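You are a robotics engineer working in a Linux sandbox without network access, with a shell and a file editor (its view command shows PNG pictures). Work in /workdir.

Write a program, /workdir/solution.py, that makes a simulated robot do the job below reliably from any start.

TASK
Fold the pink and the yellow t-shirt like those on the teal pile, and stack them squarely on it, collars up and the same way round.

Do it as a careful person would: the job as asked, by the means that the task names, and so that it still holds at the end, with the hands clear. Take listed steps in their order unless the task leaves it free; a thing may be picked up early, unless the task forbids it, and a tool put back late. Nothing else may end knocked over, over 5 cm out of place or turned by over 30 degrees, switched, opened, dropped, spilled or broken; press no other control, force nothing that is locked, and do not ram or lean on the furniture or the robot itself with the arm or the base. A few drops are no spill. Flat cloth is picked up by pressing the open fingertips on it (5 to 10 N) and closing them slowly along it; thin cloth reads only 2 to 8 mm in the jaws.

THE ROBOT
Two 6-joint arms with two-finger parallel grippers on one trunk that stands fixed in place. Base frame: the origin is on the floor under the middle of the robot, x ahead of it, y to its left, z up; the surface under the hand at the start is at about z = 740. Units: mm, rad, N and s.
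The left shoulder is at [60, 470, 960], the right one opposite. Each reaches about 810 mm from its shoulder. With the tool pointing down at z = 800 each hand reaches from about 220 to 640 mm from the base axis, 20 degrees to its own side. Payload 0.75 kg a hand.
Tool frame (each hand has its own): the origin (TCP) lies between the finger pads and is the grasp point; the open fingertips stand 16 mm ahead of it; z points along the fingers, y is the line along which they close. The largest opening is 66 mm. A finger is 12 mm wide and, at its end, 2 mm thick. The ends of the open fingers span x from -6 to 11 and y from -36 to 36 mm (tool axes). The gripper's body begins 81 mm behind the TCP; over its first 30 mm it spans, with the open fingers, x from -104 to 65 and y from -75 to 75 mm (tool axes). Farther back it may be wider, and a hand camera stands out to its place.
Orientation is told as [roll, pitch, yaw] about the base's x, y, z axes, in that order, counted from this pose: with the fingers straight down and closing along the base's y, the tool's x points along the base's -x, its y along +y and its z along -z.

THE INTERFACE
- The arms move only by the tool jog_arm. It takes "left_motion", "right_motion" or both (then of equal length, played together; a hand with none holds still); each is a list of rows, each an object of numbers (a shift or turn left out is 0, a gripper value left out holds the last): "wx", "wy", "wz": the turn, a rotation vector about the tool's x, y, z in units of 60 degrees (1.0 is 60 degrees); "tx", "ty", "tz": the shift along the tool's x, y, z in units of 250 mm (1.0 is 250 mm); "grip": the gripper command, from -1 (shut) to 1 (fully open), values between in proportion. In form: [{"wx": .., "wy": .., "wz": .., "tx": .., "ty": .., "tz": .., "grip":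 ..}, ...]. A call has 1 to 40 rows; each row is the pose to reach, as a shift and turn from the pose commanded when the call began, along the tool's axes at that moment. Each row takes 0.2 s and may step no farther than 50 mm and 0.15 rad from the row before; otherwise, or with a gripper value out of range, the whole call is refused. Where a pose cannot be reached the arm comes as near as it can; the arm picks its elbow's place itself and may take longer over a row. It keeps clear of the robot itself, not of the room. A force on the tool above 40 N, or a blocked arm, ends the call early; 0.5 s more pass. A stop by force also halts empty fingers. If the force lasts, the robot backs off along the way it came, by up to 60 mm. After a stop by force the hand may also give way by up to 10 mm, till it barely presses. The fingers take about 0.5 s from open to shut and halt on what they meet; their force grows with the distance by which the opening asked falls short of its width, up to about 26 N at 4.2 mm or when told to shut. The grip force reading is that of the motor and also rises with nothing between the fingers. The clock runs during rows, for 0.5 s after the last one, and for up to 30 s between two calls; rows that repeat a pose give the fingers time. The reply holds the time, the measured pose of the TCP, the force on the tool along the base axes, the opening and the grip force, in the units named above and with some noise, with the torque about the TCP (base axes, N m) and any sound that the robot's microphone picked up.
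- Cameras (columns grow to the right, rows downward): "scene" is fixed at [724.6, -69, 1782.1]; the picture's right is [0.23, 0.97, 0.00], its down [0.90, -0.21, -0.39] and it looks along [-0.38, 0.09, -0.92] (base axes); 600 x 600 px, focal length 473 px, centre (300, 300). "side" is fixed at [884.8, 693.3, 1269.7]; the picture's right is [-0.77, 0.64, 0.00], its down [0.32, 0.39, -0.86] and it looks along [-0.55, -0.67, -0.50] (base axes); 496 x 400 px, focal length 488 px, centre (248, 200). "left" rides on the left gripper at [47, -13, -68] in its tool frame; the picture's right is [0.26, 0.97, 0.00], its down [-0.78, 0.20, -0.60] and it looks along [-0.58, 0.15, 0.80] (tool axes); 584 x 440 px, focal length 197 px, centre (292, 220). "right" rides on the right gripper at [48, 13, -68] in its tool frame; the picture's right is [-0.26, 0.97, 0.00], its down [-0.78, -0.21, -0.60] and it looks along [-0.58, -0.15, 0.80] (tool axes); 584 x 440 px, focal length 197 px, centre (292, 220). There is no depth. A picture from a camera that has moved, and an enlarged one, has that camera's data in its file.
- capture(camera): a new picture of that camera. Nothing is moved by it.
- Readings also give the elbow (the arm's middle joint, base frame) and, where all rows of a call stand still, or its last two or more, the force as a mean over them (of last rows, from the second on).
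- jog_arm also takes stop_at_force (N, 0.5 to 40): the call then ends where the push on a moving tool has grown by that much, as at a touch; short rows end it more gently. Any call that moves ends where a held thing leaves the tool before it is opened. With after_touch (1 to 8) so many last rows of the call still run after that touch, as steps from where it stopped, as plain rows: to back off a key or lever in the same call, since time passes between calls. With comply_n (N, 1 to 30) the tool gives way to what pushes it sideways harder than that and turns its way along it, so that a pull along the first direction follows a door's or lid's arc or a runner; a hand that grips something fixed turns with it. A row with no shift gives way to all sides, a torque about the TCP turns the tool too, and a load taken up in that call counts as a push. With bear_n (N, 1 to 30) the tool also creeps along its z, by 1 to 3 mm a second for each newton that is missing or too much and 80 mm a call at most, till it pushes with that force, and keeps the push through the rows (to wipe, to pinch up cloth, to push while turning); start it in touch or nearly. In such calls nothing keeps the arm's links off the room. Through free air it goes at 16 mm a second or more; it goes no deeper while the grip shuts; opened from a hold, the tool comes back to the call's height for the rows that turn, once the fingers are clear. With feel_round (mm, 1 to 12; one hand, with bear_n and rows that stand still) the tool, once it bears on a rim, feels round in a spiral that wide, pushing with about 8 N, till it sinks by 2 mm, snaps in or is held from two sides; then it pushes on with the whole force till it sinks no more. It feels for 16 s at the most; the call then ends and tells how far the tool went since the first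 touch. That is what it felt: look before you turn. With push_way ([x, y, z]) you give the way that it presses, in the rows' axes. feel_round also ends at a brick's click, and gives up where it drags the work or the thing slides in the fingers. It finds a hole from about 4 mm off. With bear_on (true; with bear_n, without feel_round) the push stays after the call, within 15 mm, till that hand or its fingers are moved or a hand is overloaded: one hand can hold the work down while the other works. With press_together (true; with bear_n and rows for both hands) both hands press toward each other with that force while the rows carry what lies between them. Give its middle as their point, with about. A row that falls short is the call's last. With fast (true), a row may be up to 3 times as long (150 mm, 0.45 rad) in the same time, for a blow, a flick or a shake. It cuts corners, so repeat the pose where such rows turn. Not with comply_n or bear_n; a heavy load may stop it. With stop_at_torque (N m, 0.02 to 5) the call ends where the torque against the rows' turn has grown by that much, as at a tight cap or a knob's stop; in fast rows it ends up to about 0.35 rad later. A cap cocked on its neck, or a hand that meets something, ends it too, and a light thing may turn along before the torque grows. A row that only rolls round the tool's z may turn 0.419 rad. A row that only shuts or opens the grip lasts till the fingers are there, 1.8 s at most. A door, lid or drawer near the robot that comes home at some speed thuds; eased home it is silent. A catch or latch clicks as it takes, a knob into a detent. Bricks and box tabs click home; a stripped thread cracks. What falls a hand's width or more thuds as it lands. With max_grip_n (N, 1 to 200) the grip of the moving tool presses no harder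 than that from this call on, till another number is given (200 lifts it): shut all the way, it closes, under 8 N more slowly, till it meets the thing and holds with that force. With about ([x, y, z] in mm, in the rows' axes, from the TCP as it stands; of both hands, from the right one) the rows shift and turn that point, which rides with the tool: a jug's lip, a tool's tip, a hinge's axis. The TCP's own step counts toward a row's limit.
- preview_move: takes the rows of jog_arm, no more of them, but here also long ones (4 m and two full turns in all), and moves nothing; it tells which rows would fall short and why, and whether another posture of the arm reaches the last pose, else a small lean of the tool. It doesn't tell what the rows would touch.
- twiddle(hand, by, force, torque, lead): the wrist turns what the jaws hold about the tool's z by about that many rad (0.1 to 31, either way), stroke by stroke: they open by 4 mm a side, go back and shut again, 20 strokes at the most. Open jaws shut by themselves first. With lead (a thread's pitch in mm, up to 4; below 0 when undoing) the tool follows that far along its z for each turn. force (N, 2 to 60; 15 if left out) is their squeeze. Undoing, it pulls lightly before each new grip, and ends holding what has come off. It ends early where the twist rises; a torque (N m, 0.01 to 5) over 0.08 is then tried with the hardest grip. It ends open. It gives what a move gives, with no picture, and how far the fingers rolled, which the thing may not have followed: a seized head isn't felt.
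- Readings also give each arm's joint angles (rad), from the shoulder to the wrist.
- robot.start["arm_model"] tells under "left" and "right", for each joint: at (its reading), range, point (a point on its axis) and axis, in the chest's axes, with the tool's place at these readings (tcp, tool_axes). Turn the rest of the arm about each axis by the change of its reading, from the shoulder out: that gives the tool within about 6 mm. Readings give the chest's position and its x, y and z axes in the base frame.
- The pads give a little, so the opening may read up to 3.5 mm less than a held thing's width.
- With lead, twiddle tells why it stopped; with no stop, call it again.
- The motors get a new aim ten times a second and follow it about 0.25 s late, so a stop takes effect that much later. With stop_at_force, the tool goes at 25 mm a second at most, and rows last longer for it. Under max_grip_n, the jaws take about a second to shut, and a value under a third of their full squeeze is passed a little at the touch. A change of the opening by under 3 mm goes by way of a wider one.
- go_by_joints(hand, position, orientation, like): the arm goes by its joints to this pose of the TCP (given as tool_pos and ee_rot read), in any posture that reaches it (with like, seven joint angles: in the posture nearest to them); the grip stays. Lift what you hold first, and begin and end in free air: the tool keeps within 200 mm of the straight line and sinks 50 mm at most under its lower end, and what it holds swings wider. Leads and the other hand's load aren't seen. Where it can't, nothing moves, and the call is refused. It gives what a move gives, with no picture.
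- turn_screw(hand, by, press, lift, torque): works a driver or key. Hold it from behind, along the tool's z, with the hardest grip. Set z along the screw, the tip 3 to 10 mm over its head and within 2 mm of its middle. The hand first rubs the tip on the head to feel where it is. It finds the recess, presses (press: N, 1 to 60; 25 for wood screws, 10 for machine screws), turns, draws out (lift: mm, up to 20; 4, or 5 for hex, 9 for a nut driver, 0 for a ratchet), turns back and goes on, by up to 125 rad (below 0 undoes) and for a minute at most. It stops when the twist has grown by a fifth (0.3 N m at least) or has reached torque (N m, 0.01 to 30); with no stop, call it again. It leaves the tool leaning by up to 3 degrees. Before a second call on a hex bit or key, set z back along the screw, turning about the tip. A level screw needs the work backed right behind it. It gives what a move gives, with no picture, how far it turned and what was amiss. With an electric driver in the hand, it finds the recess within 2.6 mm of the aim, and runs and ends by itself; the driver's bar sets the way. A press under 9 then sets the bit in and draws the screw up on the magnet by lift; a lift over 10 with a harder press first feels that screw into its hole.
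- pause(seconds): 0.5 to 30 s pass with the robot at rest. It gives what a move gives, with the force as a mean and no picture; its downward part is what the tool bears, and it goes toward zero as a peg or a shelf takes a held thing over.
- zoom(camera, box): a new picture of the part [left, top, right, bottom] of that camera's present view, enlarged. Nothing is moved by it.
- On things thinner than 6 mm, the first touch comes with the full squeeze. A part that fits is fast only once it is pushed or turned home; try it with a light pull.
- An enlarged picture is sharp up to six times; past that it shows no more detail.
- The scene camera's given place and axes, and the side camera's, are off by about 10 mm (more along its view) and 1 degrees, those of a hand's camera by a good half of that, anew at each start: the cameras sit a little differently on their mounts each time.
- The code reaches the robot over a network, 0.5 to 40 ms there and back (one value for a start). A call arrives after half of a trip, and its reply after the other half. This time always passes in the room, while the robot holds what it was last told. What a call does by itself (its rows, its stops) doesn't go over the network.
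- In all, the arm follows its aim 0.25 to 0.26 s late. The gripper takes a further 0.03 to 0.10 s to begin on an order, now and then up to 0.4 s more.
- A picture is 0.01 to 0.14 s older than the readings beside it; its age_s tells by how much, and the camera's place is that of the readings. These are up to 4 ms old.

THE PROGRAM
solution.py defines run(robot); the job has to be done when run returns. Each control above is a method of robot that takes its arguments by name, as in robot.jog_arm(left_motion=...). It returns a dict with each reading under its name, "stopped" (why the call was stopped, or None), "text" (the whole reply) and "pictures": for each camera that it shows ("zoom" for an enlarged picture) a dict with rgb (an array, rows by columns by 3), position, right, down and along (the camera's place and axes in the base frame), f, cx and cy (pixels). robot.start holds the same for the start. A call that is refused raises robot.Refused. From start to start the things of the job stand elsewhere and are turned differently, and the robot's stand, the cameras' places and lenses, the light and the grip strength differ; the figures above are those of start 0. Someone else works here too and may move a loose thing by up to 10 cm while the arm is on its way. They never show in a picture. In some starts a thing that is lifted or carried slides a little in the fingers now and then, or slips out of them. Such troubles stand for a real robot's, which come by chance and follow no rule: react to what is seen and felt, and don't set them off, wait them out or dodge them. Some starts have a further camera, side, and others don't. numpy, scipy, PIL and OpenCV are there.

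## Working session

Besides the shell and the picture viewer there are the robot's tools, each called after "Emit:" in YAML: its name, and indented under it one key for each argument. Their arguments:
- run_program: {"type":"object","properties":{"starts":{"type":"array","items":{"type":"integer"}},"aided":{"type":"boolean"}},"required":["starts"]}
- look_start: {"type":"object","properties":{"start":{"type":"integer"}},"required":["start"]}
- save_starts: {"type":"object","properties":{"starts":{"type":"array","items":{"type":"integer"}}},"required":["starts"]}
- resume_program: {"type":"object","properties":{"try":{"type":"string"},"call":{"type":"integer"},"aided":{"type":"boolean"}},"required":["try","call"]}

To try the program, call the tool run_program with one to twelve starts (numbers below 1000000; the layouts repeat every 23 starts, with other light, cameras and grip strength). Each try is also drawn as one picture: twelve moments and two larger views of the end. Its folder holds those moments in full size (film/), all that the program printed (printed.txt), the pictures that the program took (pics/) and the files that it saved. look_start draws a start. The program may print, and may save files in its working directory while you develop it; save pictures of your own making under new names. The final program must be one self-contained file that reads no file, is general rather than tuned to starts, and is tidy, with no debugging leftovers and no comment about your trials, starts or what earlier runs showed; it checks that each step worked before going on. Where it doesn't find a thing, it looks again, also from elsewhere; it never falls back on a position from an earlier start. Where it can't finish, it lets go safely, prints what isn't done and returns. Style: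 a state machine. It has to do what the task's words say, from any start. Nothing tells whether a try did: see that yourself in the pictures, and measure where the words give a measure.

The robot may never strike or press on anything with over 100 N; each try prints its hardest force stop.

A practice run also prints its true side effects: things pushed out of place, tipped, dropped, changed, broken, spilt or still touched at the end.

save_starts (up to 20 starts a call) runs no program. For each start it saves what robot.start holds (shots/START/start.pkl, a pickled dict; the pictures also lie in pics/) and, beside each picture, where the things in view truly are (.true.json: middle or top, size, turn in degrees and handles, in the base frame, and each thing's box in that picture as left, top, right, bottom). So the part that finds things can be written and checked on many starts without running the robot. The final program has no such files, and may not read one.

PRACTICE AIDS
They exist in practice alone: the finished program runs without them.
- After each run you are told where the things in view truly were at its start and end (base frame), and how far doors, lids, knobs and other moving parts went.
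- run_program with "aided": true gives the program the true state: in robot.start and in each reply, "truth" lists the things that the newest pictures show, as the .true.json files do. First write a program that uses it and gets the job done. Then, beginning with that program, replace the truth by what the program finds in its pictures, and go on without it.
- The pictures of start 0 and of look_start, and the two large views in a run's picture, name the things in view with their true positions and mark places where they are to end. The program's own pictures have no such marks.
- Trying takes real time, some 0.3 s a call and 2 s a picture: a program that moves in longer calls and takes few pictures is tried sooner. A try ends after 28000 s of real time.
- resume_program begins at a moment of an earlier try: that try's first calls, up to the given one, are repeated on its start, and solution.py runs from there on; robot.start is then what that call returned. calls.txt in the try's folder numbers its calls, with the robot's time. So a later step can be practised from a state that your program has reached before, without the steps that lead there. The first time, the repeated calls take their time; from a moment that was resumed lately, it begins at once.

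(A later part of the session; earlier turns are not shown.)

View /workdir/view/t.png

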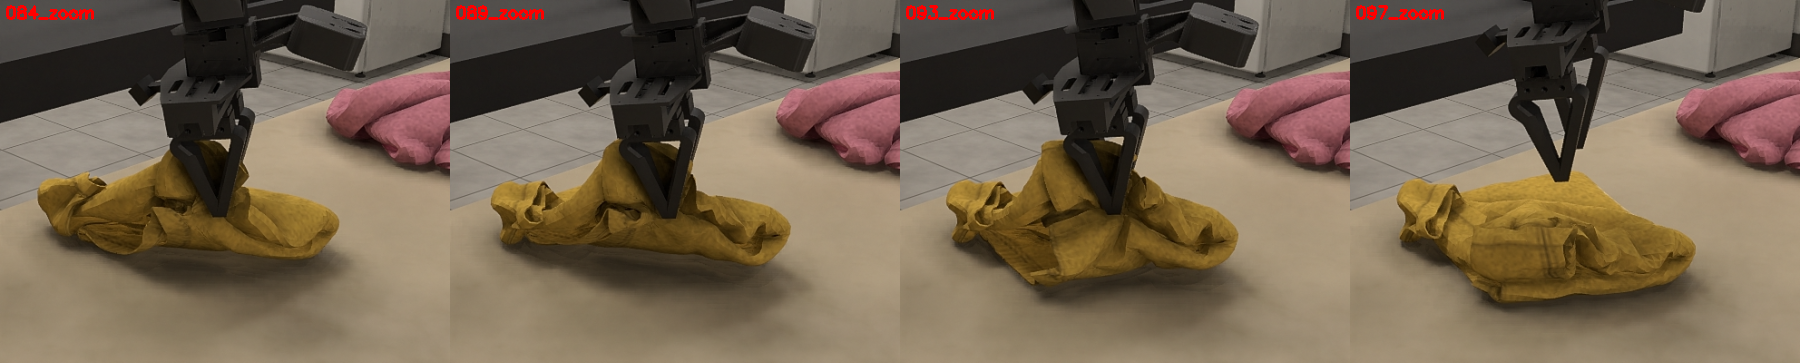

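```bash
cd /workdir; wc dev/lib.py; cat dev/lib.py
```

```text
  403  3576 24189 dev/lib.py
import time
import numpy as np, cv2
from scipy.spatial.transform import Rotation as Rot, Slerp
np.set_printoptions(precision=1, suppress=True, linewidth=200)
R0 = np.diag([-1., 1., -1.])
HANDS = ('left', 'right')
SH = {'left': np.array([60., 470., 960.]), 'right': np.array([60., -470., 960.])}
TZ = 740.
def V(*a): return np.array(a, float)
def unit(v): return np.asarray(v, float) / (np.linalg.norm(v) + 1e-12)
def frame(z, y):
    z = unit(z); y = unit(np.asarray(y, float) - z * np.dot(y, z))
    return np.stack([np.cross(y, z), y, z], 1)
def ori(head, tilt, roll=0.):
    """fingers lean by tilt toward heading head; roll about the fingers (deg)"""
    return Rot.from_euler('z', head, degrees=True).as_matrix() @ Rot.from_euler('y', -tilt, degrees=True).as_matrix() @ Rot.from_euler('z', roll, degrees=True).as_matrix() @ R0
def heading(h, p):
    return np.degrees(np.arctan2(p[1] - SH[h][1], p[0] - SH[h][0]))
def proj(p, P):
    d = np.asarray(P, float) - p['position']; z = d @ p['along']
    return np.stack([p['cx'] + p['f'] * (d @ p['right']) / z, p['cy'] + p['f'] * (d @ p['down']) / z], -1)
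def ray(p, uv):
    uv = np.asarray(uv, float)
    return p['along'] + ((uv[..., :1] - p['cx']) * p['right'] + (uv[..., 1:] - p['cy']) * p['down']) / p['f']
def unproj(p, uv, z):
    r = ray(p, uv)
    return p['position'] + r * ((z - p['position'][2]) / r[..., 2:])
def log(*a):
    with open('log.txt', 'a') as f: print(*a, file=f)
class Bot:
    def __init__(s, robot):
        s.r = robot; s.last = robot.start; s.t0 = time.time()
        if 'left_tool_pos' not in s.last: s.last = robot.pause(seconds=0.5)
        s.cmd = {h: s.meas(h) for h in HANDS}; s.hist = []
        if s.last['t'] > 1:
            import glob, pickle
            best = (8, None)
            for f in glob.glob('/workdir/runs/*/cmd.pkl'):
                for t, m, c in pickle.load(open(f, 'rb')):
                    d = abs(t - s.last['t']) + sum(np.linalg.norm(m[h] - s.cmd[h][0]) for h in HANDS) / 10
                    if d < best[0]: best = (d, c)
            log('resync', best[0])
            if best[1]: s.cmd = best[1]
            else:
                for h in HANDS: s.last = robot.go_by_joints(hand=h, position=s.last[h + '_tool_pos'], orientation=s.last[h + '_ee_rot'])
            s.report('sync')
        s.cams = dict(robot.start.get('pictures', {})); s.cams.pop('zoom', 0); s.truth = robot.start.get('truth')
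    def meas(s, h):
        return V(*s.last[h + '_tool_pos']), Rot.from_euler('xyz', s.last[h + '_ee_rot']).as_matrix() @ R0
    def report(s, tag, hands=HANDS):
        L = s.last
        o = f"[{time.time()-s.t0:.0f}|{L['t']}] {tag}"
        for h in hands:
            p, R = s.meas(h)
            o += f" {h[0]}:{p} e{p - s.cmd[h][0]} a{np.degrees(Rot.from_matrix(R @ s.cmd[h][1].T).magnitude()):.1f} F{V(*L[h+'_contact_force'])} w{L[h+'_gripper_width']} q{L[h+'_joint angles'][4:]}"
        ex = [l for l in L['text'].split('\n') if not l.startswith(('t:', 'left_', 'right_', 'chest')) and 'joints allow' not in l]
        log(o, L['stopped'] or '', ex or '')
    def play(s, paths, tag='', **kw):
        """paths: hand -> list of (p, R, grip or None)"""
        n = max(len(v) for v in paths.values())
        for i in range(0, n, 40):
            args = {}
            for h, path in paths.items():
                path = (path + [path[-1]] * n)[:n][i:i + 40]
                p0, Rc = s.cmd[h]; rows = []
                for p, R, g in path:
                    t = Rc.T @ (p - p0) / 250; w = Rot.from_matrix(Rc.T @ R).as_rotvec() / (np.pi / 3)
                    row = dict(zip(('tx', 'ty', 'tz', 'wx', 'wy', 'wz'), map(float, (*t, *w))))
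                    if g is not None: row['grip'] = float(g)
                    rows.append(row)
                args[h + '_motion'] = rows
                s.cmd[h] = (np.array(path[-1][0], float), path[-1][1])
            s.last = s.r.jog_arm(**args, **kw)
            s.report(tag + f'({len(rows)})', list(paths))
            import pickle; s.hist.append((s.last['t'], {h: s.meas(h)[0] for h in HANDS}, dict(s.cmd))); pickle.dump(s.hist, open('cmd.pkl', 'wb'))
            if s.last['stopped'] or 'out of reach' in s.last['text']:
                for h in (HANDS if s.last['stopped'] else paths): s.cmd[h] = s.meas(h)
                return False
        return True
    def path(s, goals_list, step, turn):
        hands = sorted({h for g in goals_list for h in g if h in HANDS})
        cur = {h: s.cmd[h] for h in hands}; out = {h: [] for h in hands}
        for g in goals_list:
            u = np.linspace(0, 1, 41); P = {}; Q = {}; G = {}; cost = np.full(40, 1e-6)
            for h in hands:
                a = tuple(g.get(h, ())) + (None,) * 3
                p1 = cur[h][0] if a[0] is None else V(*a[0])
                R1 = lean(h, p1, cur[h][1] if a[1] is None else a[1])
                P[h] = cur[h][0] + u[:, None] * (p1 - cur[h][0]); G[h] = a[2]
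                Rs = Slerp([0, 1], Rot.from_matrix([cur[h][1], R1]))(u).as_matrix()
                Q[h] = Rot.from_matrix([Rs[0]] + [lean(h, p, R) for p, R in zip(P[h][1:], Rs[1:])])
                cost = np.maximum(cost, np.maximum(np.linalg.norm(p1 - cur[h][0]) / 40 / g.get('step', step), (Q[h][1:] * Q[h][:-1].inv()).magnitude() / g.get('turn', turn)))
            c = np.r_[0, np.cumsum(cost)]; n = int(max(g.get('n', 1), np.ceil(c[-1])))
            t = np.clip(np.interp(np.arange(1, n + 1) / n * c[-1], c, u), 0, 1)
            for h in hands:
                Rs = Slerp(u, Q[h])(t).as_matrix()
                out[h] += [(P[h][0] + k * (P[h][-1] - P[h][0]), R, G[h]) for k, R in zip(t, Rs)]
                cur[h] = out[h][-1][:2]
        return out
    def go(s, *goals, tag='', step=70., turn=.28, **kw):
        return s.play(s.path(goals, step, turn), tag, fast=True, **kw)
    def grip(s, hands, vals, tag='grip', **kw):
        return s.play({h: [(s.cmd[h][0] + V(0, 0, .6 * (i % 2)-.6), s.cmd[h][1], g) for i, g in enumerate(vals)] for h in hands}, tag, **kw)
    def cap(s, cam):
        r = s.r.capture(camera=cam); s.truth = r.get('truth'); s.cams[cam] = r['pictures'][cam]
        return s.cams[cam]
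    def zoom_at(s, cam, P, size):
        if cam not in s.cams or cam in HANDS: s.cap(cam)
        p = s.cams[cam]; u, v = proj(p, P); H, W = p['rgb'].shape[:2]
        r = min(size / 2 * p['f'] / np.linalg.norm(P - p['position']), H / 2); rx = r * W / H
        u = np.clip(u, rx, W - rx); v = np.clip(v, r, H - r)
        r = s.r.zoom(camera=cam, box=[int(u - rx), int(v - r), int(u + rx), int(v + r)]); s.truth = r.get('truth')
        return r['pictures']['zoom']
    def tr(s, name):
        for t in s.truth or []:
            if t['name'].startswith(name):
                log('   TRUE', {k: t.get(k) for k in ('centre', 'own_corners', 'neck', 'lies_open', 'top_z')}); return t
UP, FORE, HAND, BEND = 305.9, 300., 200., 0.1974
def ik(h, p, R):
    """joint angles (waist, shoulder, elbow, forearm roll, wrist, tool roll) with |forearm roll| <= 90 deg, or None"""
    w = np.asarray(p, float) - R[:, 2] * HAND - SH[h]
    d = np.linalg.norm(w)
    if d > UP + FORE - 3: return None
    q1 = np.arctan2(w[1], w[0]); aim = np.arctan2(np.hypot(w[0], w[1]), w[2])
    q2 = aim - np.arccos((UP**2 + d * d - FORE**2) / (2 * UP * d)) - BEND
    fa = aim + np.arccos((FORE**2 + d * d - UP**2) / (2 * FORE * d))
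    F = Rot.from_euler('ZY', [q1, fa]).as_matrix()
    a, b, c = Rot.from_matrix(F.T @ R).as_euler('ZYZ')
    if abs(a) > np.pi / 2: a, b, c = a - np.sign(a) * np.pi, -b, c - np.sign(c) * np.pi
    if q2 > 1.21 or fa - q2 > 3.05 or not -1.8 < b < 2.17: return None
    return V(q1, q2, fa - q2, a, b, c)
def rad(h, p, tilt, roll=0., off=0.):
    return V(*p), ori(heading(h, p) + off, tilt, roll)

def reachable(h, p, z, slack=0.):
    w = np.asarray(p, float) - z * HAND - SH[h]
    r = np.hypot(w[..., 0], w[..., 1]) + slack; d = np.hypot(r, w[..., 2])
    aim = np.arctan2(r, w[..., 2])
    q2 = aim - np.arccos(np.clip((UP**2 + d * d - FORE**2) / (2 * UP * d), -1, 1)) - BEND
    fa = aim + np.arccos(np.clip((FORE**2 + d * d - UP**2) / (2 * FORE * d), -1, 1))
    zr = (z[..., 0] * w[..., 0] + z[..., 1] * w[..., 1]) / r
    return (d < 597) & (q2 < 1.2) & (zr * np.cos(fa) - z[..., 2] * np.sin(fa) > .17)
LEANS = np.radians(sorted(np.arange(-90, 110, .5), key=abs))
def lean(h, p, R):
    o = unit(V(*(p - SH[h])[:2], 0))
    rots = Rot.from_rotvec(LEANS[:, None] * V(o[1], -o[0], 0))
    ok = np.flatnonzero(reachable(h, p, rots.apply(R[:, 2])))
    if not len(ok): log('UNREACHABLE', h, p); return R
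    return rots[int(ok[0])].as_matrix() @ R
def pinch_ori(h, P, yaw=None, z=TZ):
    """least tilt that reaches P; yaw: closing direction (deg)"""
    for tilt in range(0, 53, 2):
        hd = heading(h, P)
        if yaw is not None:
            off = (yaw - 90 - hd + 90) % 180 - 90
            lim = np.interp(tilt, [0, 20, 35, 46], [90, 60, 40, 0])
            hd += np.clip(off, -lim, lim)
        R = ori(hd, tilt)
        tcp = V(P[0], P[1], z) - R[:, 2] * 16
        if reachable(h, tcp, R[:, 2], 3): return tcp, R
def pinch(b, pts, press=3., rows=4, opening=1):
    g = {h: pinch_ori(h, *a) for h, a in pts.items()}
    b.go({h: (p + V(0, 0, 80), R, opening) for h, (p, R) in g.items()}, {**{h: (p + V(0, 0, 14), R) for h, (p, R) in g.items()}, 'n': 2}, {**{h: (p - V(0, 0, press), R) for h, (p, R) in g.items()}, 'n': 2}, tag='down')
    b.grip(list(g), list(np.linspace(opening, -1, rows + 1)[1:]) + [-1])
    return g
def at(h, x, y, z, g=None, tilt=0, roll=0):
    return {h: (V(x, y, z), ori(heading(h, (x, y)), tilt, roll), g)}
def both(x, w, z, y=0, g=None, tilt=0, **kw):
    return {**at('left', x, y + w, z, g, tilt), **at('right', x, y - w, z, g, tilt), **kw}
PARK = {**at('left', 200, 760, 1050, 1), **at('right', 200, -760, 1050, 1)}
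def pp(b, moves, opening=0.1, lift=40, press=2., tag='pp', step=45., ncl=4):
    """moves: hand -> (from, to[, yaw]) in one call"""
    g = {h: pinch_ori(h, m[0], *m[2:]) for h, m in moves.items()}
    e = {h: pinch_ori(h, m[1], *m[2:]) for h, m in moves.items()}
    Z = lambda d, z, gr=None, **k: {**{h: (p + V(0, 0, z), R, gr) for h, (p, R) in d.items()}, **k}
    b.go(Z(g, 70, opening), Z(g, 14, n=2), Z(g, -press, n=2), Z(g, -press - 1, -1, n=ncl), Z(g, lift, n=2), Z(e, lift, step=step), Z(e, 8, n=2), Z(e, 9, -.3, n=2), Z(e, 70, -.3), tag=tag)

def chroma(rgb):
    f = np.log(cv2.GaussianBlur(rgb, (3, 3), .8).astype(np.float32) + 4)
    return np.stack([f[..., 0] - f[..., 1], f[..., 1] - f[..., 2]], -1)
def table_tone(p):
    X, Y = np.meshgrid(np.arange(500, 750, 10), np.arange(-150, 150, 10))
    uv = proj(p, np.stack([X, Y, X * 0 + TZ], -1)).reshape(-1, 2).astype(int).clip(0, 599)
    px = p['rgb'][uv[:, 1], uv[:, 0]]; ok = px[:, 1] > .8 * np.percentile(px[:, 1], 90)
    return np.median(chroma(p['rgb'])[uv[:, 1], uv[:, 0]][ok], 0)
def mask_of(p, tone, name):
    c = chroma(p['rgb']) - tone; a, b = c[..., 0], c[..., 1]
    m = {'yellow': (b > .28) & (a > -.15), 'pink': (a - b > .3) & (a > .08) & (b < .05), 'teal': a < -.4}[name] & (p['rgb'].max(-1) > 45)
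    return cv2.morphologyEx(m.astype(np.uint8), cv2.MORPH_OPEN, np.ones((3, 3), np.uint8))
def outline(p, tone, name, z=745):
    cs, _ = cv2.findContours(mask_of(p, tone, name), cv2.RETR_EXTERNAL, cv2.CHAIN_APPROX_NONE)
    return unproj(p, max(cs, key=cv2.contourArea)[:, 0].astype(float), z)[:, :2]
def look(b, name):
    p = b.cap('scene'); o = outline(p, b.tone, name)
    c = (o.min(0) + o.max(0)) / 2
    z = b.zoom_at('scene', V(*c, 745), 620); t = b.tr(name)
    return outline(z, b.tone, name), t
def tip_in(o, q, depth=14):
    """point just inside the outline at its point q"""
    near = o[np.linalg.norm(o - q, axis=1) < 45]
    return q + unit(near.mean(0) - q + .02 * (o.mean(0) - q)) * depth
def Z(d, z, gr=None, **k): return {**{h: (p + V(0, 0, z), R, gr) for h, (p, R) in d.items()}, **k}
def Rz(deg): return Rot.from_euler('z', deg, degrees=True).as_matrix()
def grasp(b, pts, opening=.2, press=2.):
    g = {h: pinch_ori(h, *a) for h, a in pts.items()}
    b.go(Z(g, 80, opening, step=110, turn=.4), Z(g, 14, n=2), Z(g, -press, n=2), Z(g, -press - 1, -1, n=3), tag='grasp')
    return g
def hold(x, w, z, y=0, g=None, tilt=0, **kw):
    return {**{h: (V(x, y + s * w, z), ori(-s * 25, tilt), g) for h, s in zip(HANDS, (1, -1))}, **kw}
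def stretch(b, x, z, wmax=240):
    w = max(105, np.linalg.norm(b.cmd['left'][0] - b.cmd['right'][0]) / 2 + 5)
    first = True
    while True:
        b.go(*([hold(x, w, z), {'n': 1}] if first else [hold(x, w, z, n=2)]), tag='stretch'); first = False
        m = np.linalg.norm(b.meas('left')[0] - b.meas('right')[0]) / 2
        if w - m > 11 or w > wmax: return m
        w = m + 28
def far_x(w, z):
    return max(x for x in range(400, 860, 5) if any(reachable('left', V(x, w, z), ori(heading('left', (x, w)), t)[:, 2], 2) for t in range(40, 86, 5)))
def lay(b, w, L, xend, release=True):
    z = TZ + L + 50; x = far_x(w, z); x2 = far_x(w, z - 50)
    b.go(hold(x - 60, w, z + 10), hold(x, w, z), {'n': 2}, hold(x2 - 15, w, z - 50), hold(max(xend + 10, x2 - L), w, 785, step=55), hold(xend, w, 768, step=50), tag='lay')
    if release: let_go(b)
def let_go(b, hands=HANDS):
    g = {h: b.cmd[h] for h in hands}
    b.go(Z(g, -2, .3, n=3), Z(g, 90, step=45), {**{h: PARK[h] for h in hands}, 'step': 120, 'turn': .4}, tag='release')
from scipy.optimize import minimize
HALF = [(0, 12), (30, 8), (48, 0), (56, 14), (100, 28), (138, 46), (190, 74), (238, 104), (196, 182), (158, 180), (155, 427), (0, 427)]
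POLY = np.array([(-s, w) for w, s in HALF] + [(-s, -w) for w, s in HALF[-2:0:-1]], float)
def dense(P, d=6):
    return np.concatenate([np.linspace(a, c, max(1, int(np.linalg.norm(c - a) / d)), endpoint=False) for a, c in zip(P, np.roll(P, -1, 0))])
def rot2(a): return np.array([[np.cos(a), -np.sin(a)], [np.sin(a), np.cos(a)]])
def fit_flat(O):
    from scipy.spatial import cKDTree
    T = dense(POLY); K = cKDTree(O); c = V(-213, 0)
    f = lambda q: np.mean(1 - np.exp(-K.query((T - c) @ rot2(q[2] / 200).T + q[:2])[0] / 10))
    q0 = V(O[:, 0].max() - 213, O[:, 1].mean(), 0)
    q = minimize(f, q0, method='Nelder-Mead', options={'initial_simplex': q0 + np.r_[np.zeros((1, 3)), np.eye(3) * 15]}).x
    log('fit', q, f(q))
    return lambda w, s: q[:2] + rot2(q[2] / 200) @ (V(-s, w) - c)
def spot(h, P, yaw=None, z=TZ, tmax=53, tmin=0):
    """pose whose fingertips stand at P"""
    for tilt in range(tmin, tmax, 2):
        hd = heading(h, P)
        if yaw is not None:
            off = (yaw - 90 - hd + 90) % 180 - 90
            lim = np.interp(tilt, [0, 20, 35, 46], [90, 60, 40, 0])
            hd += np.clip(off, -lim, lim)
        R = ori(hd, tilt)
        tcp = V(P[0], P[1], z) - R @ V(np.interp(tilt, [0, 15], [2, 11]), 0, 16)
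        if reachable(h, tcp, R[:, 2], 3): break
    else: log('SPOT unreachable', h, P)
    return tcp, R
def take(b, pts, opening=.1, press=4., z=TZ, snap=False):
    g = {h: spot(h, *a, z=z) for h, a in pts.items()}
    pre = [Z(g, 90, opening, step=110, turn=.4), Z(g, 22, n=2)]
    if snap:
        b.go(*pre, tag='hover'); pre = []
        for h in g: b.cap(h)
    b.go(*pre, Z(g, -press, n=2), Z(g, -press - 1, -1, n=4), tag='take')
    if snap:
        for h in g: b.cap(h)
    return g
def arc(A, B, height, n=8, zend=10, yaw=None):
    out = []
    for k in np.arange(1, n + 1) / n:
        a = (1 - np.cos(np.pi * k)) / 2
        out.append({**{h: spot(h, A[h] + (B[h] - A[h]) * (.5 * a + .5 * k), (yaw or {}).get(h), TZ + height[h] * np.sin(np.pi * k) + zend * k, 80) for h in A}, 'step': 45})
    return out
def drop(b, hands, opening=-.3, park=False):
    g = {h: b.cmd[h] for h in hands}
    b.go(Z(g, 1, opening, n=3), Z(g, 40, step=25), Z(g, 110), *([{**{h: PARK[h] for h in hands}, 'step': 120, 'turn': .4}] if park else []), tag='drop')
def guard(main):
    def run(robot):
        try: main(robot)
        except Exception as e:
            import traceback; log(traceback.format_exc()); print('EXC', e)
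    return run
def table_tone(p):
    X, Y = np.meshgrid(np.arange(450, 850, 10), np.arange(-600, 600, 10))
    uv = proj(p, np.stack([X, Y, X * 0 + TZ], -1)).reshape(-1, 2).astype(int); uv = uv[((uv >= 0) & (uv < 600)).all(1)]
    px = p['rgb'][uv[:, 1], uv[:, 0]]; ok = px[:, 1] > .75 * np.percentile(px[:, 1], 75)
    return np.median(chroma(p['rgb'])[uv[:, 1], uv[:, 0]][ok], 0)
def take(b, pts, opening=.1, press=11., z=TZ, snap=False, **kw):
    g = {h: spot(h, *a, z=z, **kw) for h, a in pts.items()}
    b.go(Z(g, 80, opening, step=110, turn=.4), Z(g, 16, n=2), Z(g, -press, n=2), Z(g, -press - 1, -1), tag='take')
    if snap:
        for h in g: b.cap(h)
    return g
def fold1(b, h, A, B, height, yaw=None, park=True, zend=10, **kw):
    take(b, {h: (A, yaw)}, **kw)
    b.go(*arc({h: A}, {h: B}, {h: height}, yaw={h: yaw}, zend=zend), tag='fold')
    drop(b, [h], park=park)
def drop(b, hands, opening=-.3, park=False):
    g = {h: b.cmd[h] for h in hands}
    b.go(Z(g, 0, opening), Z(g, 40, step=25), Z(g, 110), *([{**{h: at(h, 330, SH[h][1], 1000)[h] for h in hands}, 'step': 120, 'turn': .4}] if park else []), tag='drop')
_T = np.radians(np.arange(0, 125, 2.)); _ZS = np.stack([np.sin(_T), _T * 0, -np.cos(_T)], -1)
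_H = np.arange(740, 1420, 20.)
_RM = [max(r for r in range(500, 800, 2) if reachable('left', V(60 + r, 470, z), _ZS[_T < np.radians(np.interp(z, [760, 830, 900], [52, 90, 125]))], 5).any()) for z in _H]
def clamp(h, p):
    p = V(*p); d = (p - SH[h])[:2]; r = np.linalg.norm(d)
    p[:2] = SH[h][:2] + d * min(1, np.interp(p[2], _H, _RM) / r); return p
def clampx(h, p):
    p = V(*p); p[0] = min(p[0], 60 + np.sqrt(np.interp(p[2], _H, _RM)**2 - (p[1] - SH[h][1])**2)); return p
def two(l,r,g=None,**k): return {**at('left',*clampx('left',l),g),**at('right',*clampx('right',r),g),**k}
from scipy.optimize import least_squares
from scipy import ndimage as ndi
def _sdf():
    m = np.zeros((1200, 1200), np.uint8); cv2.fillPoly(m, [(POLY[:, ::-1] + V(600, 813)).round().astype(np.int32)], 1)
    return (ndi.distance_transform_edt(1 - m) - ndi.distance_transform_edt(m)).astype(np.float32)
SDF = _sdf()
def edges_of(p, tone, name, z=744):
    m = mask_of(p, tone, name); c = chroma(p['rgb']) - tone; g = p['rgb'][..., 1]
    near = np.linalg.norm(c, axis=-1) < .07
    tab = ((np.linalg.norm(c, axis=-1) < .2) & (g > .5 * np.median(g[near]))).astype(np.uint8)
    other = cv2.dilate(cv2.erode(1 - (m | tab), np.ones((4, 4), np.uint8)), np.ones((11, 11), np.uint8))
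    cs, _ = cv2.findContours(m, cv2.RETR_EXTERNAL, cv2.CHAIN_APPROX_NONE)
    uv = np.concatenate([k[:, 0] for k in cs if len(k) > 60]); uv = uv[other[uv[:, 1], uv[:, 0]] == 0]
    return unproj(p, uv.astype(float), z)[:, :2]
def fit_any(E):
    Q = E[::max(1, len(E) // 100)]; c = Q.mean(0); g = np.arange(-160, 161, 10.); T = np.stack(np.meshgrid(g, g), -1).reshape(-1, 1, 2); cand = []
    for a in np.radians(np.arange(0, 360, 5)):
        ij = ((Q - c) @ rot2(a) + T + 600.5).astype(int).clip(0, 1199); d = SDF[ij[..., 0], ij[..., 1]]
        k = (np.minimum(np.abs(d), 14) + np.clip(d - 14, 0, 30)).mean(1); cand.append((k.min(), a, T[k.argmin(), 0]))
    best = None
    for _, a, t in sorted(cand, key=lambda x: x[0])[:4]:
        f = lambda q: ndi.map_coordinates(SDF, ((E[::3] - c) @ rot2(q[2]) + q[:2] + 600).T, order=1, output=float)
        r = least_squares(f, [*t, a], loss='cauchy', f_scale=4, x_scale=[1, 1, .005])
        if best is None or r.cost < best.cost: best = r
    q = best.x; S = lambda w, s: c + rot2(q[2]) @ (V(213 - s, w) - q[:2])
    log('fit', S(0, 213), np.degrees(q[2]).round(1), (np.abs(best.fun) < 7).mean().round(2))
    return S
def look2(b, name):
    p = b.cap('scene'); o = outline(p, b.tone, name)
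    z = b.zoom_at('scene', V(*(o.min(0) + o.max(0)) / 2, 745), 660)
    return fit_any(edges_of(z, b.tone, name))
def tip(b, h):
    p, R = b.meas(h); return p + R @ V(3, 0, 10)
def mirror(P, S, w):
    n = unit(S(1, 0) - S(0, 0)); return P - 2 * n * ((P - S(w, 0)) @ n)
def relay(b, S, hem, sh, xend, L, yc=-20, release=True):
    sg = np.sign((S(1, 0) - S(0, 0))[0]); P, Q = S(sg * hem[0], hem[1]), S(sg * sh[0], sh[1]); d = np.linalg.norm(P - Q)
    A = dict(zip(HANDS, (P, Q) if P[1] > Q[1] else (Q, P)))
    g = take(b, {h: (A[h], 90) for h in HANDS}, snap=True)
    w = d / 2 - 6; T = lambda x, z, **k: two((x, yc + w, TZ + z), (x, yc - w, TZ + z), **k)
    x1 = min(xend + L + 70, clampx('left', (900, yc + w, TZ + L + 45))[0])
    b.go(Z(g, 50), T(x1 - 80, L), T(x1, L + 45), {'n': 3}, T(x1 - 45, L + 5, step=50), T(xend + 55, 75, step=55), {**{h: spot(h, (xend, yc + s * (w + 4)), 90, TZ + 6) for h, s in zip(HANDS, (1, -1))}, 'step': 40}, tag='lay')
    if release: drop(b, HANDS, park=True)
def pose(h, P, hd, tilt):
    R = ori(hd, tilt); return V(*P) - R @ V(np.interp(tilt, [0, 15], [2, 11]), 0, 16), R
def spot2(h, P, hd0, tmin, z=TZ):
    """least tilt >= tmin, heading as near hd0 as reach allows"""
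    tmax = np.interp(z, [TZ + 5, TZ + 80], [52, 100]); hr = heading(h, P)
    for k in np.linspace(0, 1, 11):
        for tilt in np.arange(tmin, tmax + 1, 2):
            p, R = pose(h, (*P[:2], z), hd0 + k * (hr - hd0), tilt)
            if reachable(h, p, R[:, 2], 3): return p, R
    log('SPOT2 unreachable', h, P, z); return p, R
def grab(b, g, opening=.1, press=11., snap=True):
    b.go(Z(g, 80, opening, step=110, turn=.4), Z(g, 25, n=2), Z(g, -press, n=2), Z(g, -press - 1, -1), tag='take')
    if snap:
        for h in g: b.cap(h)
def blade(h, P, hd, tilt, roll=-90, gap=0.):
    """jaws above each other, the lower fingertip at P"""
    R = ori(hd, tilt, roll); return V(*P) - R @ V(2, -np.sign(R[2, 1] + 1e-9) * gap / 2, 16), R
_lean = lean
RAW = [False]
def lean(h, p, R): return R if RAW[0] else _lean(h, p, R)
def blade2(h, P, hd, roll=-90, gap=0., tmax=85):
    """most tilt the wrist allows"""
    for tilt in np.arange(tmax, -20, -1.):
        p, R = blade(h, P, hd, tilt, roll, gap)
        if reachable(h, p, R[:, 2], 2): return p, R
    log('BLADE unreachable', P); return blade(h, P, hd, 60, roll, gap)
def teal(b):
    b.cap('scene'); T=sorted([t for t in b.truth if 'teal' in t['name']],key=lambda t:t['centre'][2]); log('span',[(t['centre'],t['yaw']+90) for t in T])
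    return V(*T[-1]['centre'][:2]), T[-1]['yaw']+90
def E2(a): return V(np.cos(np.radians(a)),np.sin(np.radians(a)))
AWAY={h: at(h, 330, SH[h][1], 1000)[h] for h in HANDS}
_HD,_TL=[a.ravel() for a in np.meshgrid(np.arange(-70,71,2.),np.arange(-20,110,1.))]
_K=np.argsort(_HD**2)
def spot2(h,P,hd0,t0,z=TZ):
    hd=np.radians(hd0+_HD); t=np.radians(_TL); zs=np.stack([np.sin(t)*np.cos(hd),np.sin(t)*np.sin(hd),-np.cos(t)],-1); xs=np.stack([-np.cos(t)*np.cos(hd),-np.cos(t)*np.sin(hd),-np.sin(t)],-1)
    p=V(*P[:2],z)-zs*16-xs*np.interp(_TL,[0,15],[2,11])[:,None]
    ok=reachable(h,p,zs,3)&(_TL<=np.interp(z,[TZ+5,TZ+80],[52,100]))
    if not ok.any(): log('SPOT2 unreachable',h,P,z); return spot2(h,V(*P[:2])-5*E2(heading(h,P)),hd0,t0,z)
    k=np.where(ok,2*_HD**2+(_TL-t0)**2,1e9).argmin()
    return pose(h,(*P[:2],z),hd0+_HD[k],_TL[k])
SIDE={'left':1,'right':-1}
def reach3(h,p,z,slack=3.):
    w = np.asarray(p, float) - z * HAND - SH[h]
    r = np.hypot(w[..., 0], w[..., 1]) + slack; d = np.hypot(r, w[..., 2]); aim = np.arctan2(r, w[..., 2])
    q2 = aim - np.arccos(np.clip((UP**2 + d * d - FORE**2) / (2 * UP * d), -1, 1)) - BEND
    fa = aim + np.arccos(np.clip((FORE**2 + d * d - UP**2) / (2 * FORE * d), -1, 1))
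    zr = (z[..., 0] * w[..., 0] + z[..., 1] * w[..., 1]) / r; zl = SIDE[h]*(z[..., 0] * w[..., 1] - z[..., 1] * w[..., 0]) / r
    bend=zr * np.cos(fa) - z[..., 2] * np.sin(fa)
    return (d < 597) & (q2 < 1.2) & ((bend > .17)|(zl>.3))
def spot3(h,P,hd0,t0,roll=0):
    hd=np.radians(hd0+_HD); t=np.radians(_TL); zs=np.stack([np.sin(t)*np.cos(hd),np.sin(t)*np.sin(hd),-np.cos(t)],-1)
    ok=reach3(h,V(*P)-zs*14,zs)&(_TL<=np.interp(P[2],[TZ+5,TZ+80],[52,105]))
    if not ok.any(): log('SPOT3 unreachable',h,P); return spot3(h,V(*P)-5*V(*E2(heading(h,P)),0),hd0,t0,roll)
    k=np.where(ok,2*_HD**2+(_TL-t0)**2,1e9).argmin()
    return V(*P)-zs[k]*14, ori(hd0+_HD[k],_TL[k],roll)
```

```bash
cd /workdir; cat dev/x.sh dev/s.sh; for r in 025 042 044 045; do echo "=== $r"; d=$(ls -d runs/$r*); ls $d; f=$(find $d -name solution.py | head -1); awk '/^@guard/{p=1} p' $f | tail -70; done
```

```text
#!/bin/bash
cat /workdir/dev/lib.py - > /workdir/solution.py
python3 -m py_compile /workdir/solution.py
#!/bin/bash
cd /workdir; date; d=$(ls -d runs/* | tail -1); grep -E "${G:-take|span}|Trace|Error|reach|stop" $d/log.txt | sed 's/ q\[[^]]*\]//g' | cut -c1-260; tail -${T:-3} $d/calls.txt | tr '\n' ';'; python3 dev/td.py ${1:-450} ${2:-4} $(ls $d/pics/*.png | grep -vE "scene|side")
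=== 025
calls.txt
cmd.pkl
film
film.png
log.txt
pics
printed.txt
solution.py
@guard
def run(robot):
    b=Bot(robot); b.tone=table_tone(b.cap('scene')); name='yellow'
    P=lambda y,z,xn=355,xf=508,**k:{'right':spot2('right',(xn,y-5),75,46,TZ+z),'left':spot2('left',(xf,y+5),-70,30,TZ+z),**k}
    grab(b,P(136,0),.3)
    b.go(P(165,40),P(190,150),P(190,230),tag='lift'); b.zoom_at('side',V(440,50,880),600)
    O,t=look(b,name); yc=O[:,1].min()+25; log('span',yc)
    b.go(*[P(yc+205-205*np.sin(a),190*np.cos(a)+18*np.sin(a),360,495,step=45) for a in np.radians([0,20,40,60,75,90])],tag='fold')
    b.zoom_at('side',V(440,0,850),500)
    drop(b,HANDS,park=True); look(b,name)
=== 042
calls.txt
cmd.pkl
film
film.png
log.txt
pics
printed.txt
solution.py
@guard
def run(robot):
    b=Bot(robot); b.tone=table_tone(b.cap('scene')); name='yellow'
    def W(c,a,z,g=None,**k): return {'right':(*spot2('right',c,np.interp(a,[0,90],[40,70]),30,TZ+z),g),'left':(*spot2('left',c+250*E2(a),np.interp(a,[0,90],[-50,-20]),20,TZ+z),g),**k}
    c0,c1=V(432,-105),V(370,150)
    b.go(W(c0,90,80,-1),W(c0,90,20),W(c0,90,-8,n=2),*[W(c0+k*(c1-c0),90-90*k,-8,step=35) for k in np.linspace(0,1,7)[1:]],W(c1,0,80),AWAY,tag='take')
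    look(b,name); h='right'
    S=lambda P,z,g=None,**k:{h:(*spot2(h,P,20,25,z),g),**k}
    c=V(698,-443); T=V(430,-60)
    b.go(S(c,860,1),S(c,795,n=2),S(c,757,n=2),tag='take'); b.go(S((c+T)/2,757,step=30),tag='take'); b.go(S(T,757,step=30),tag='take'); teal(b); b.go(S(T,860),AWAY); b.zoom_at('scene',V(480,50,760),650)
=== 044
calls.txt
cmd.pkl
film
film.png
log.txt
pics
printed.txt
solution.py
@guard
def run(robot):
    b=Bot(robot); b.tone=table_tone(b.cap('scene')); name='yellow'
    A={'left':V(366,201),'right':V(368,61)}
    grab(b,{'right':spot2('right',A['right']-5*E2(60),85,46),'left':spot2('left',A['left']-4*E2(-45),-75,35)},.3,snap=False); RAW[0]=True
    w=73
    P=lambda x,y,z,t,r,g=None,w=w,**k:{'right':(*spot3('right',(x,y-w,TZ+z),80,t,-r),g),'left':(*spot3('left',(x,y+w,TZ+z),-80,t,r),g),'step':60,**k}
    cx,cy,H=445,-82,42
    b.go(P(365,128,50,45,15),P(420,125,250,75,70),P(490,110,400,85,90),P(520,50,H+420,85,90),P(cx+70,cy,H+420,85,90),P(cx+40,cy,H+385,85,90),P(cx-100,cy,H+245,80,80),tag='take'); b.zoom_at('side',V(440,cy,900),500)
    b.go(P(cx-100,cy,H+190,80,90),P(cx-25,cy,H+165,75,115),P(cx+40,cy,H+100,75,135),P(cx+65,cy,H+45,70,145),tag='take'); b.zoom_at('side',V(440,cy,800),400)
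    b.go(P(cx+65,cy,H+45,70,145,-.3),P(cx+65,cy,H+60,70,145,w=w+50,step=25),P(cx+50,cy,H+160,60,90,w=w+110),P(cx,cy,H+220,20,0,w=w+200),tag='take'); RAW[0]=False; b.go(AWAY)
    b.zoom_at('side',V(440,cy,800),400); look(b,name)
=== 045
calls.txt
cmd.pkl
film
film.png
log.txt
pics
printed.txt
solution.py
@guard
def run(robot):
    b=Bot(robot); h='right'
    for P,op,press,n in (((500,-55),1,20,1),((500,-55),1,20,3),((495,-55),.4,30,1)):
        g={h:spot2(h,P,30,15)}
        b.go(Z(g, 60, op, step=110, turn=.4), Z(g, 25), Z(g, -press, n=2), *[Z(g, -press - 1-i%2, float(v)) for i,v in enumerate(np.linspace(op,-1,2*n-1+1)[1:])], tag='take')
        b.go(Z(g,70,step=35),tag='take'); b.zoom_at('side',V(470,-20,790),300)
        b.go(Z(g,10),Z(g,10,1))
    b.go(Z(g,110)); b.zoom_at('side',V(470,-20,790),300)
```

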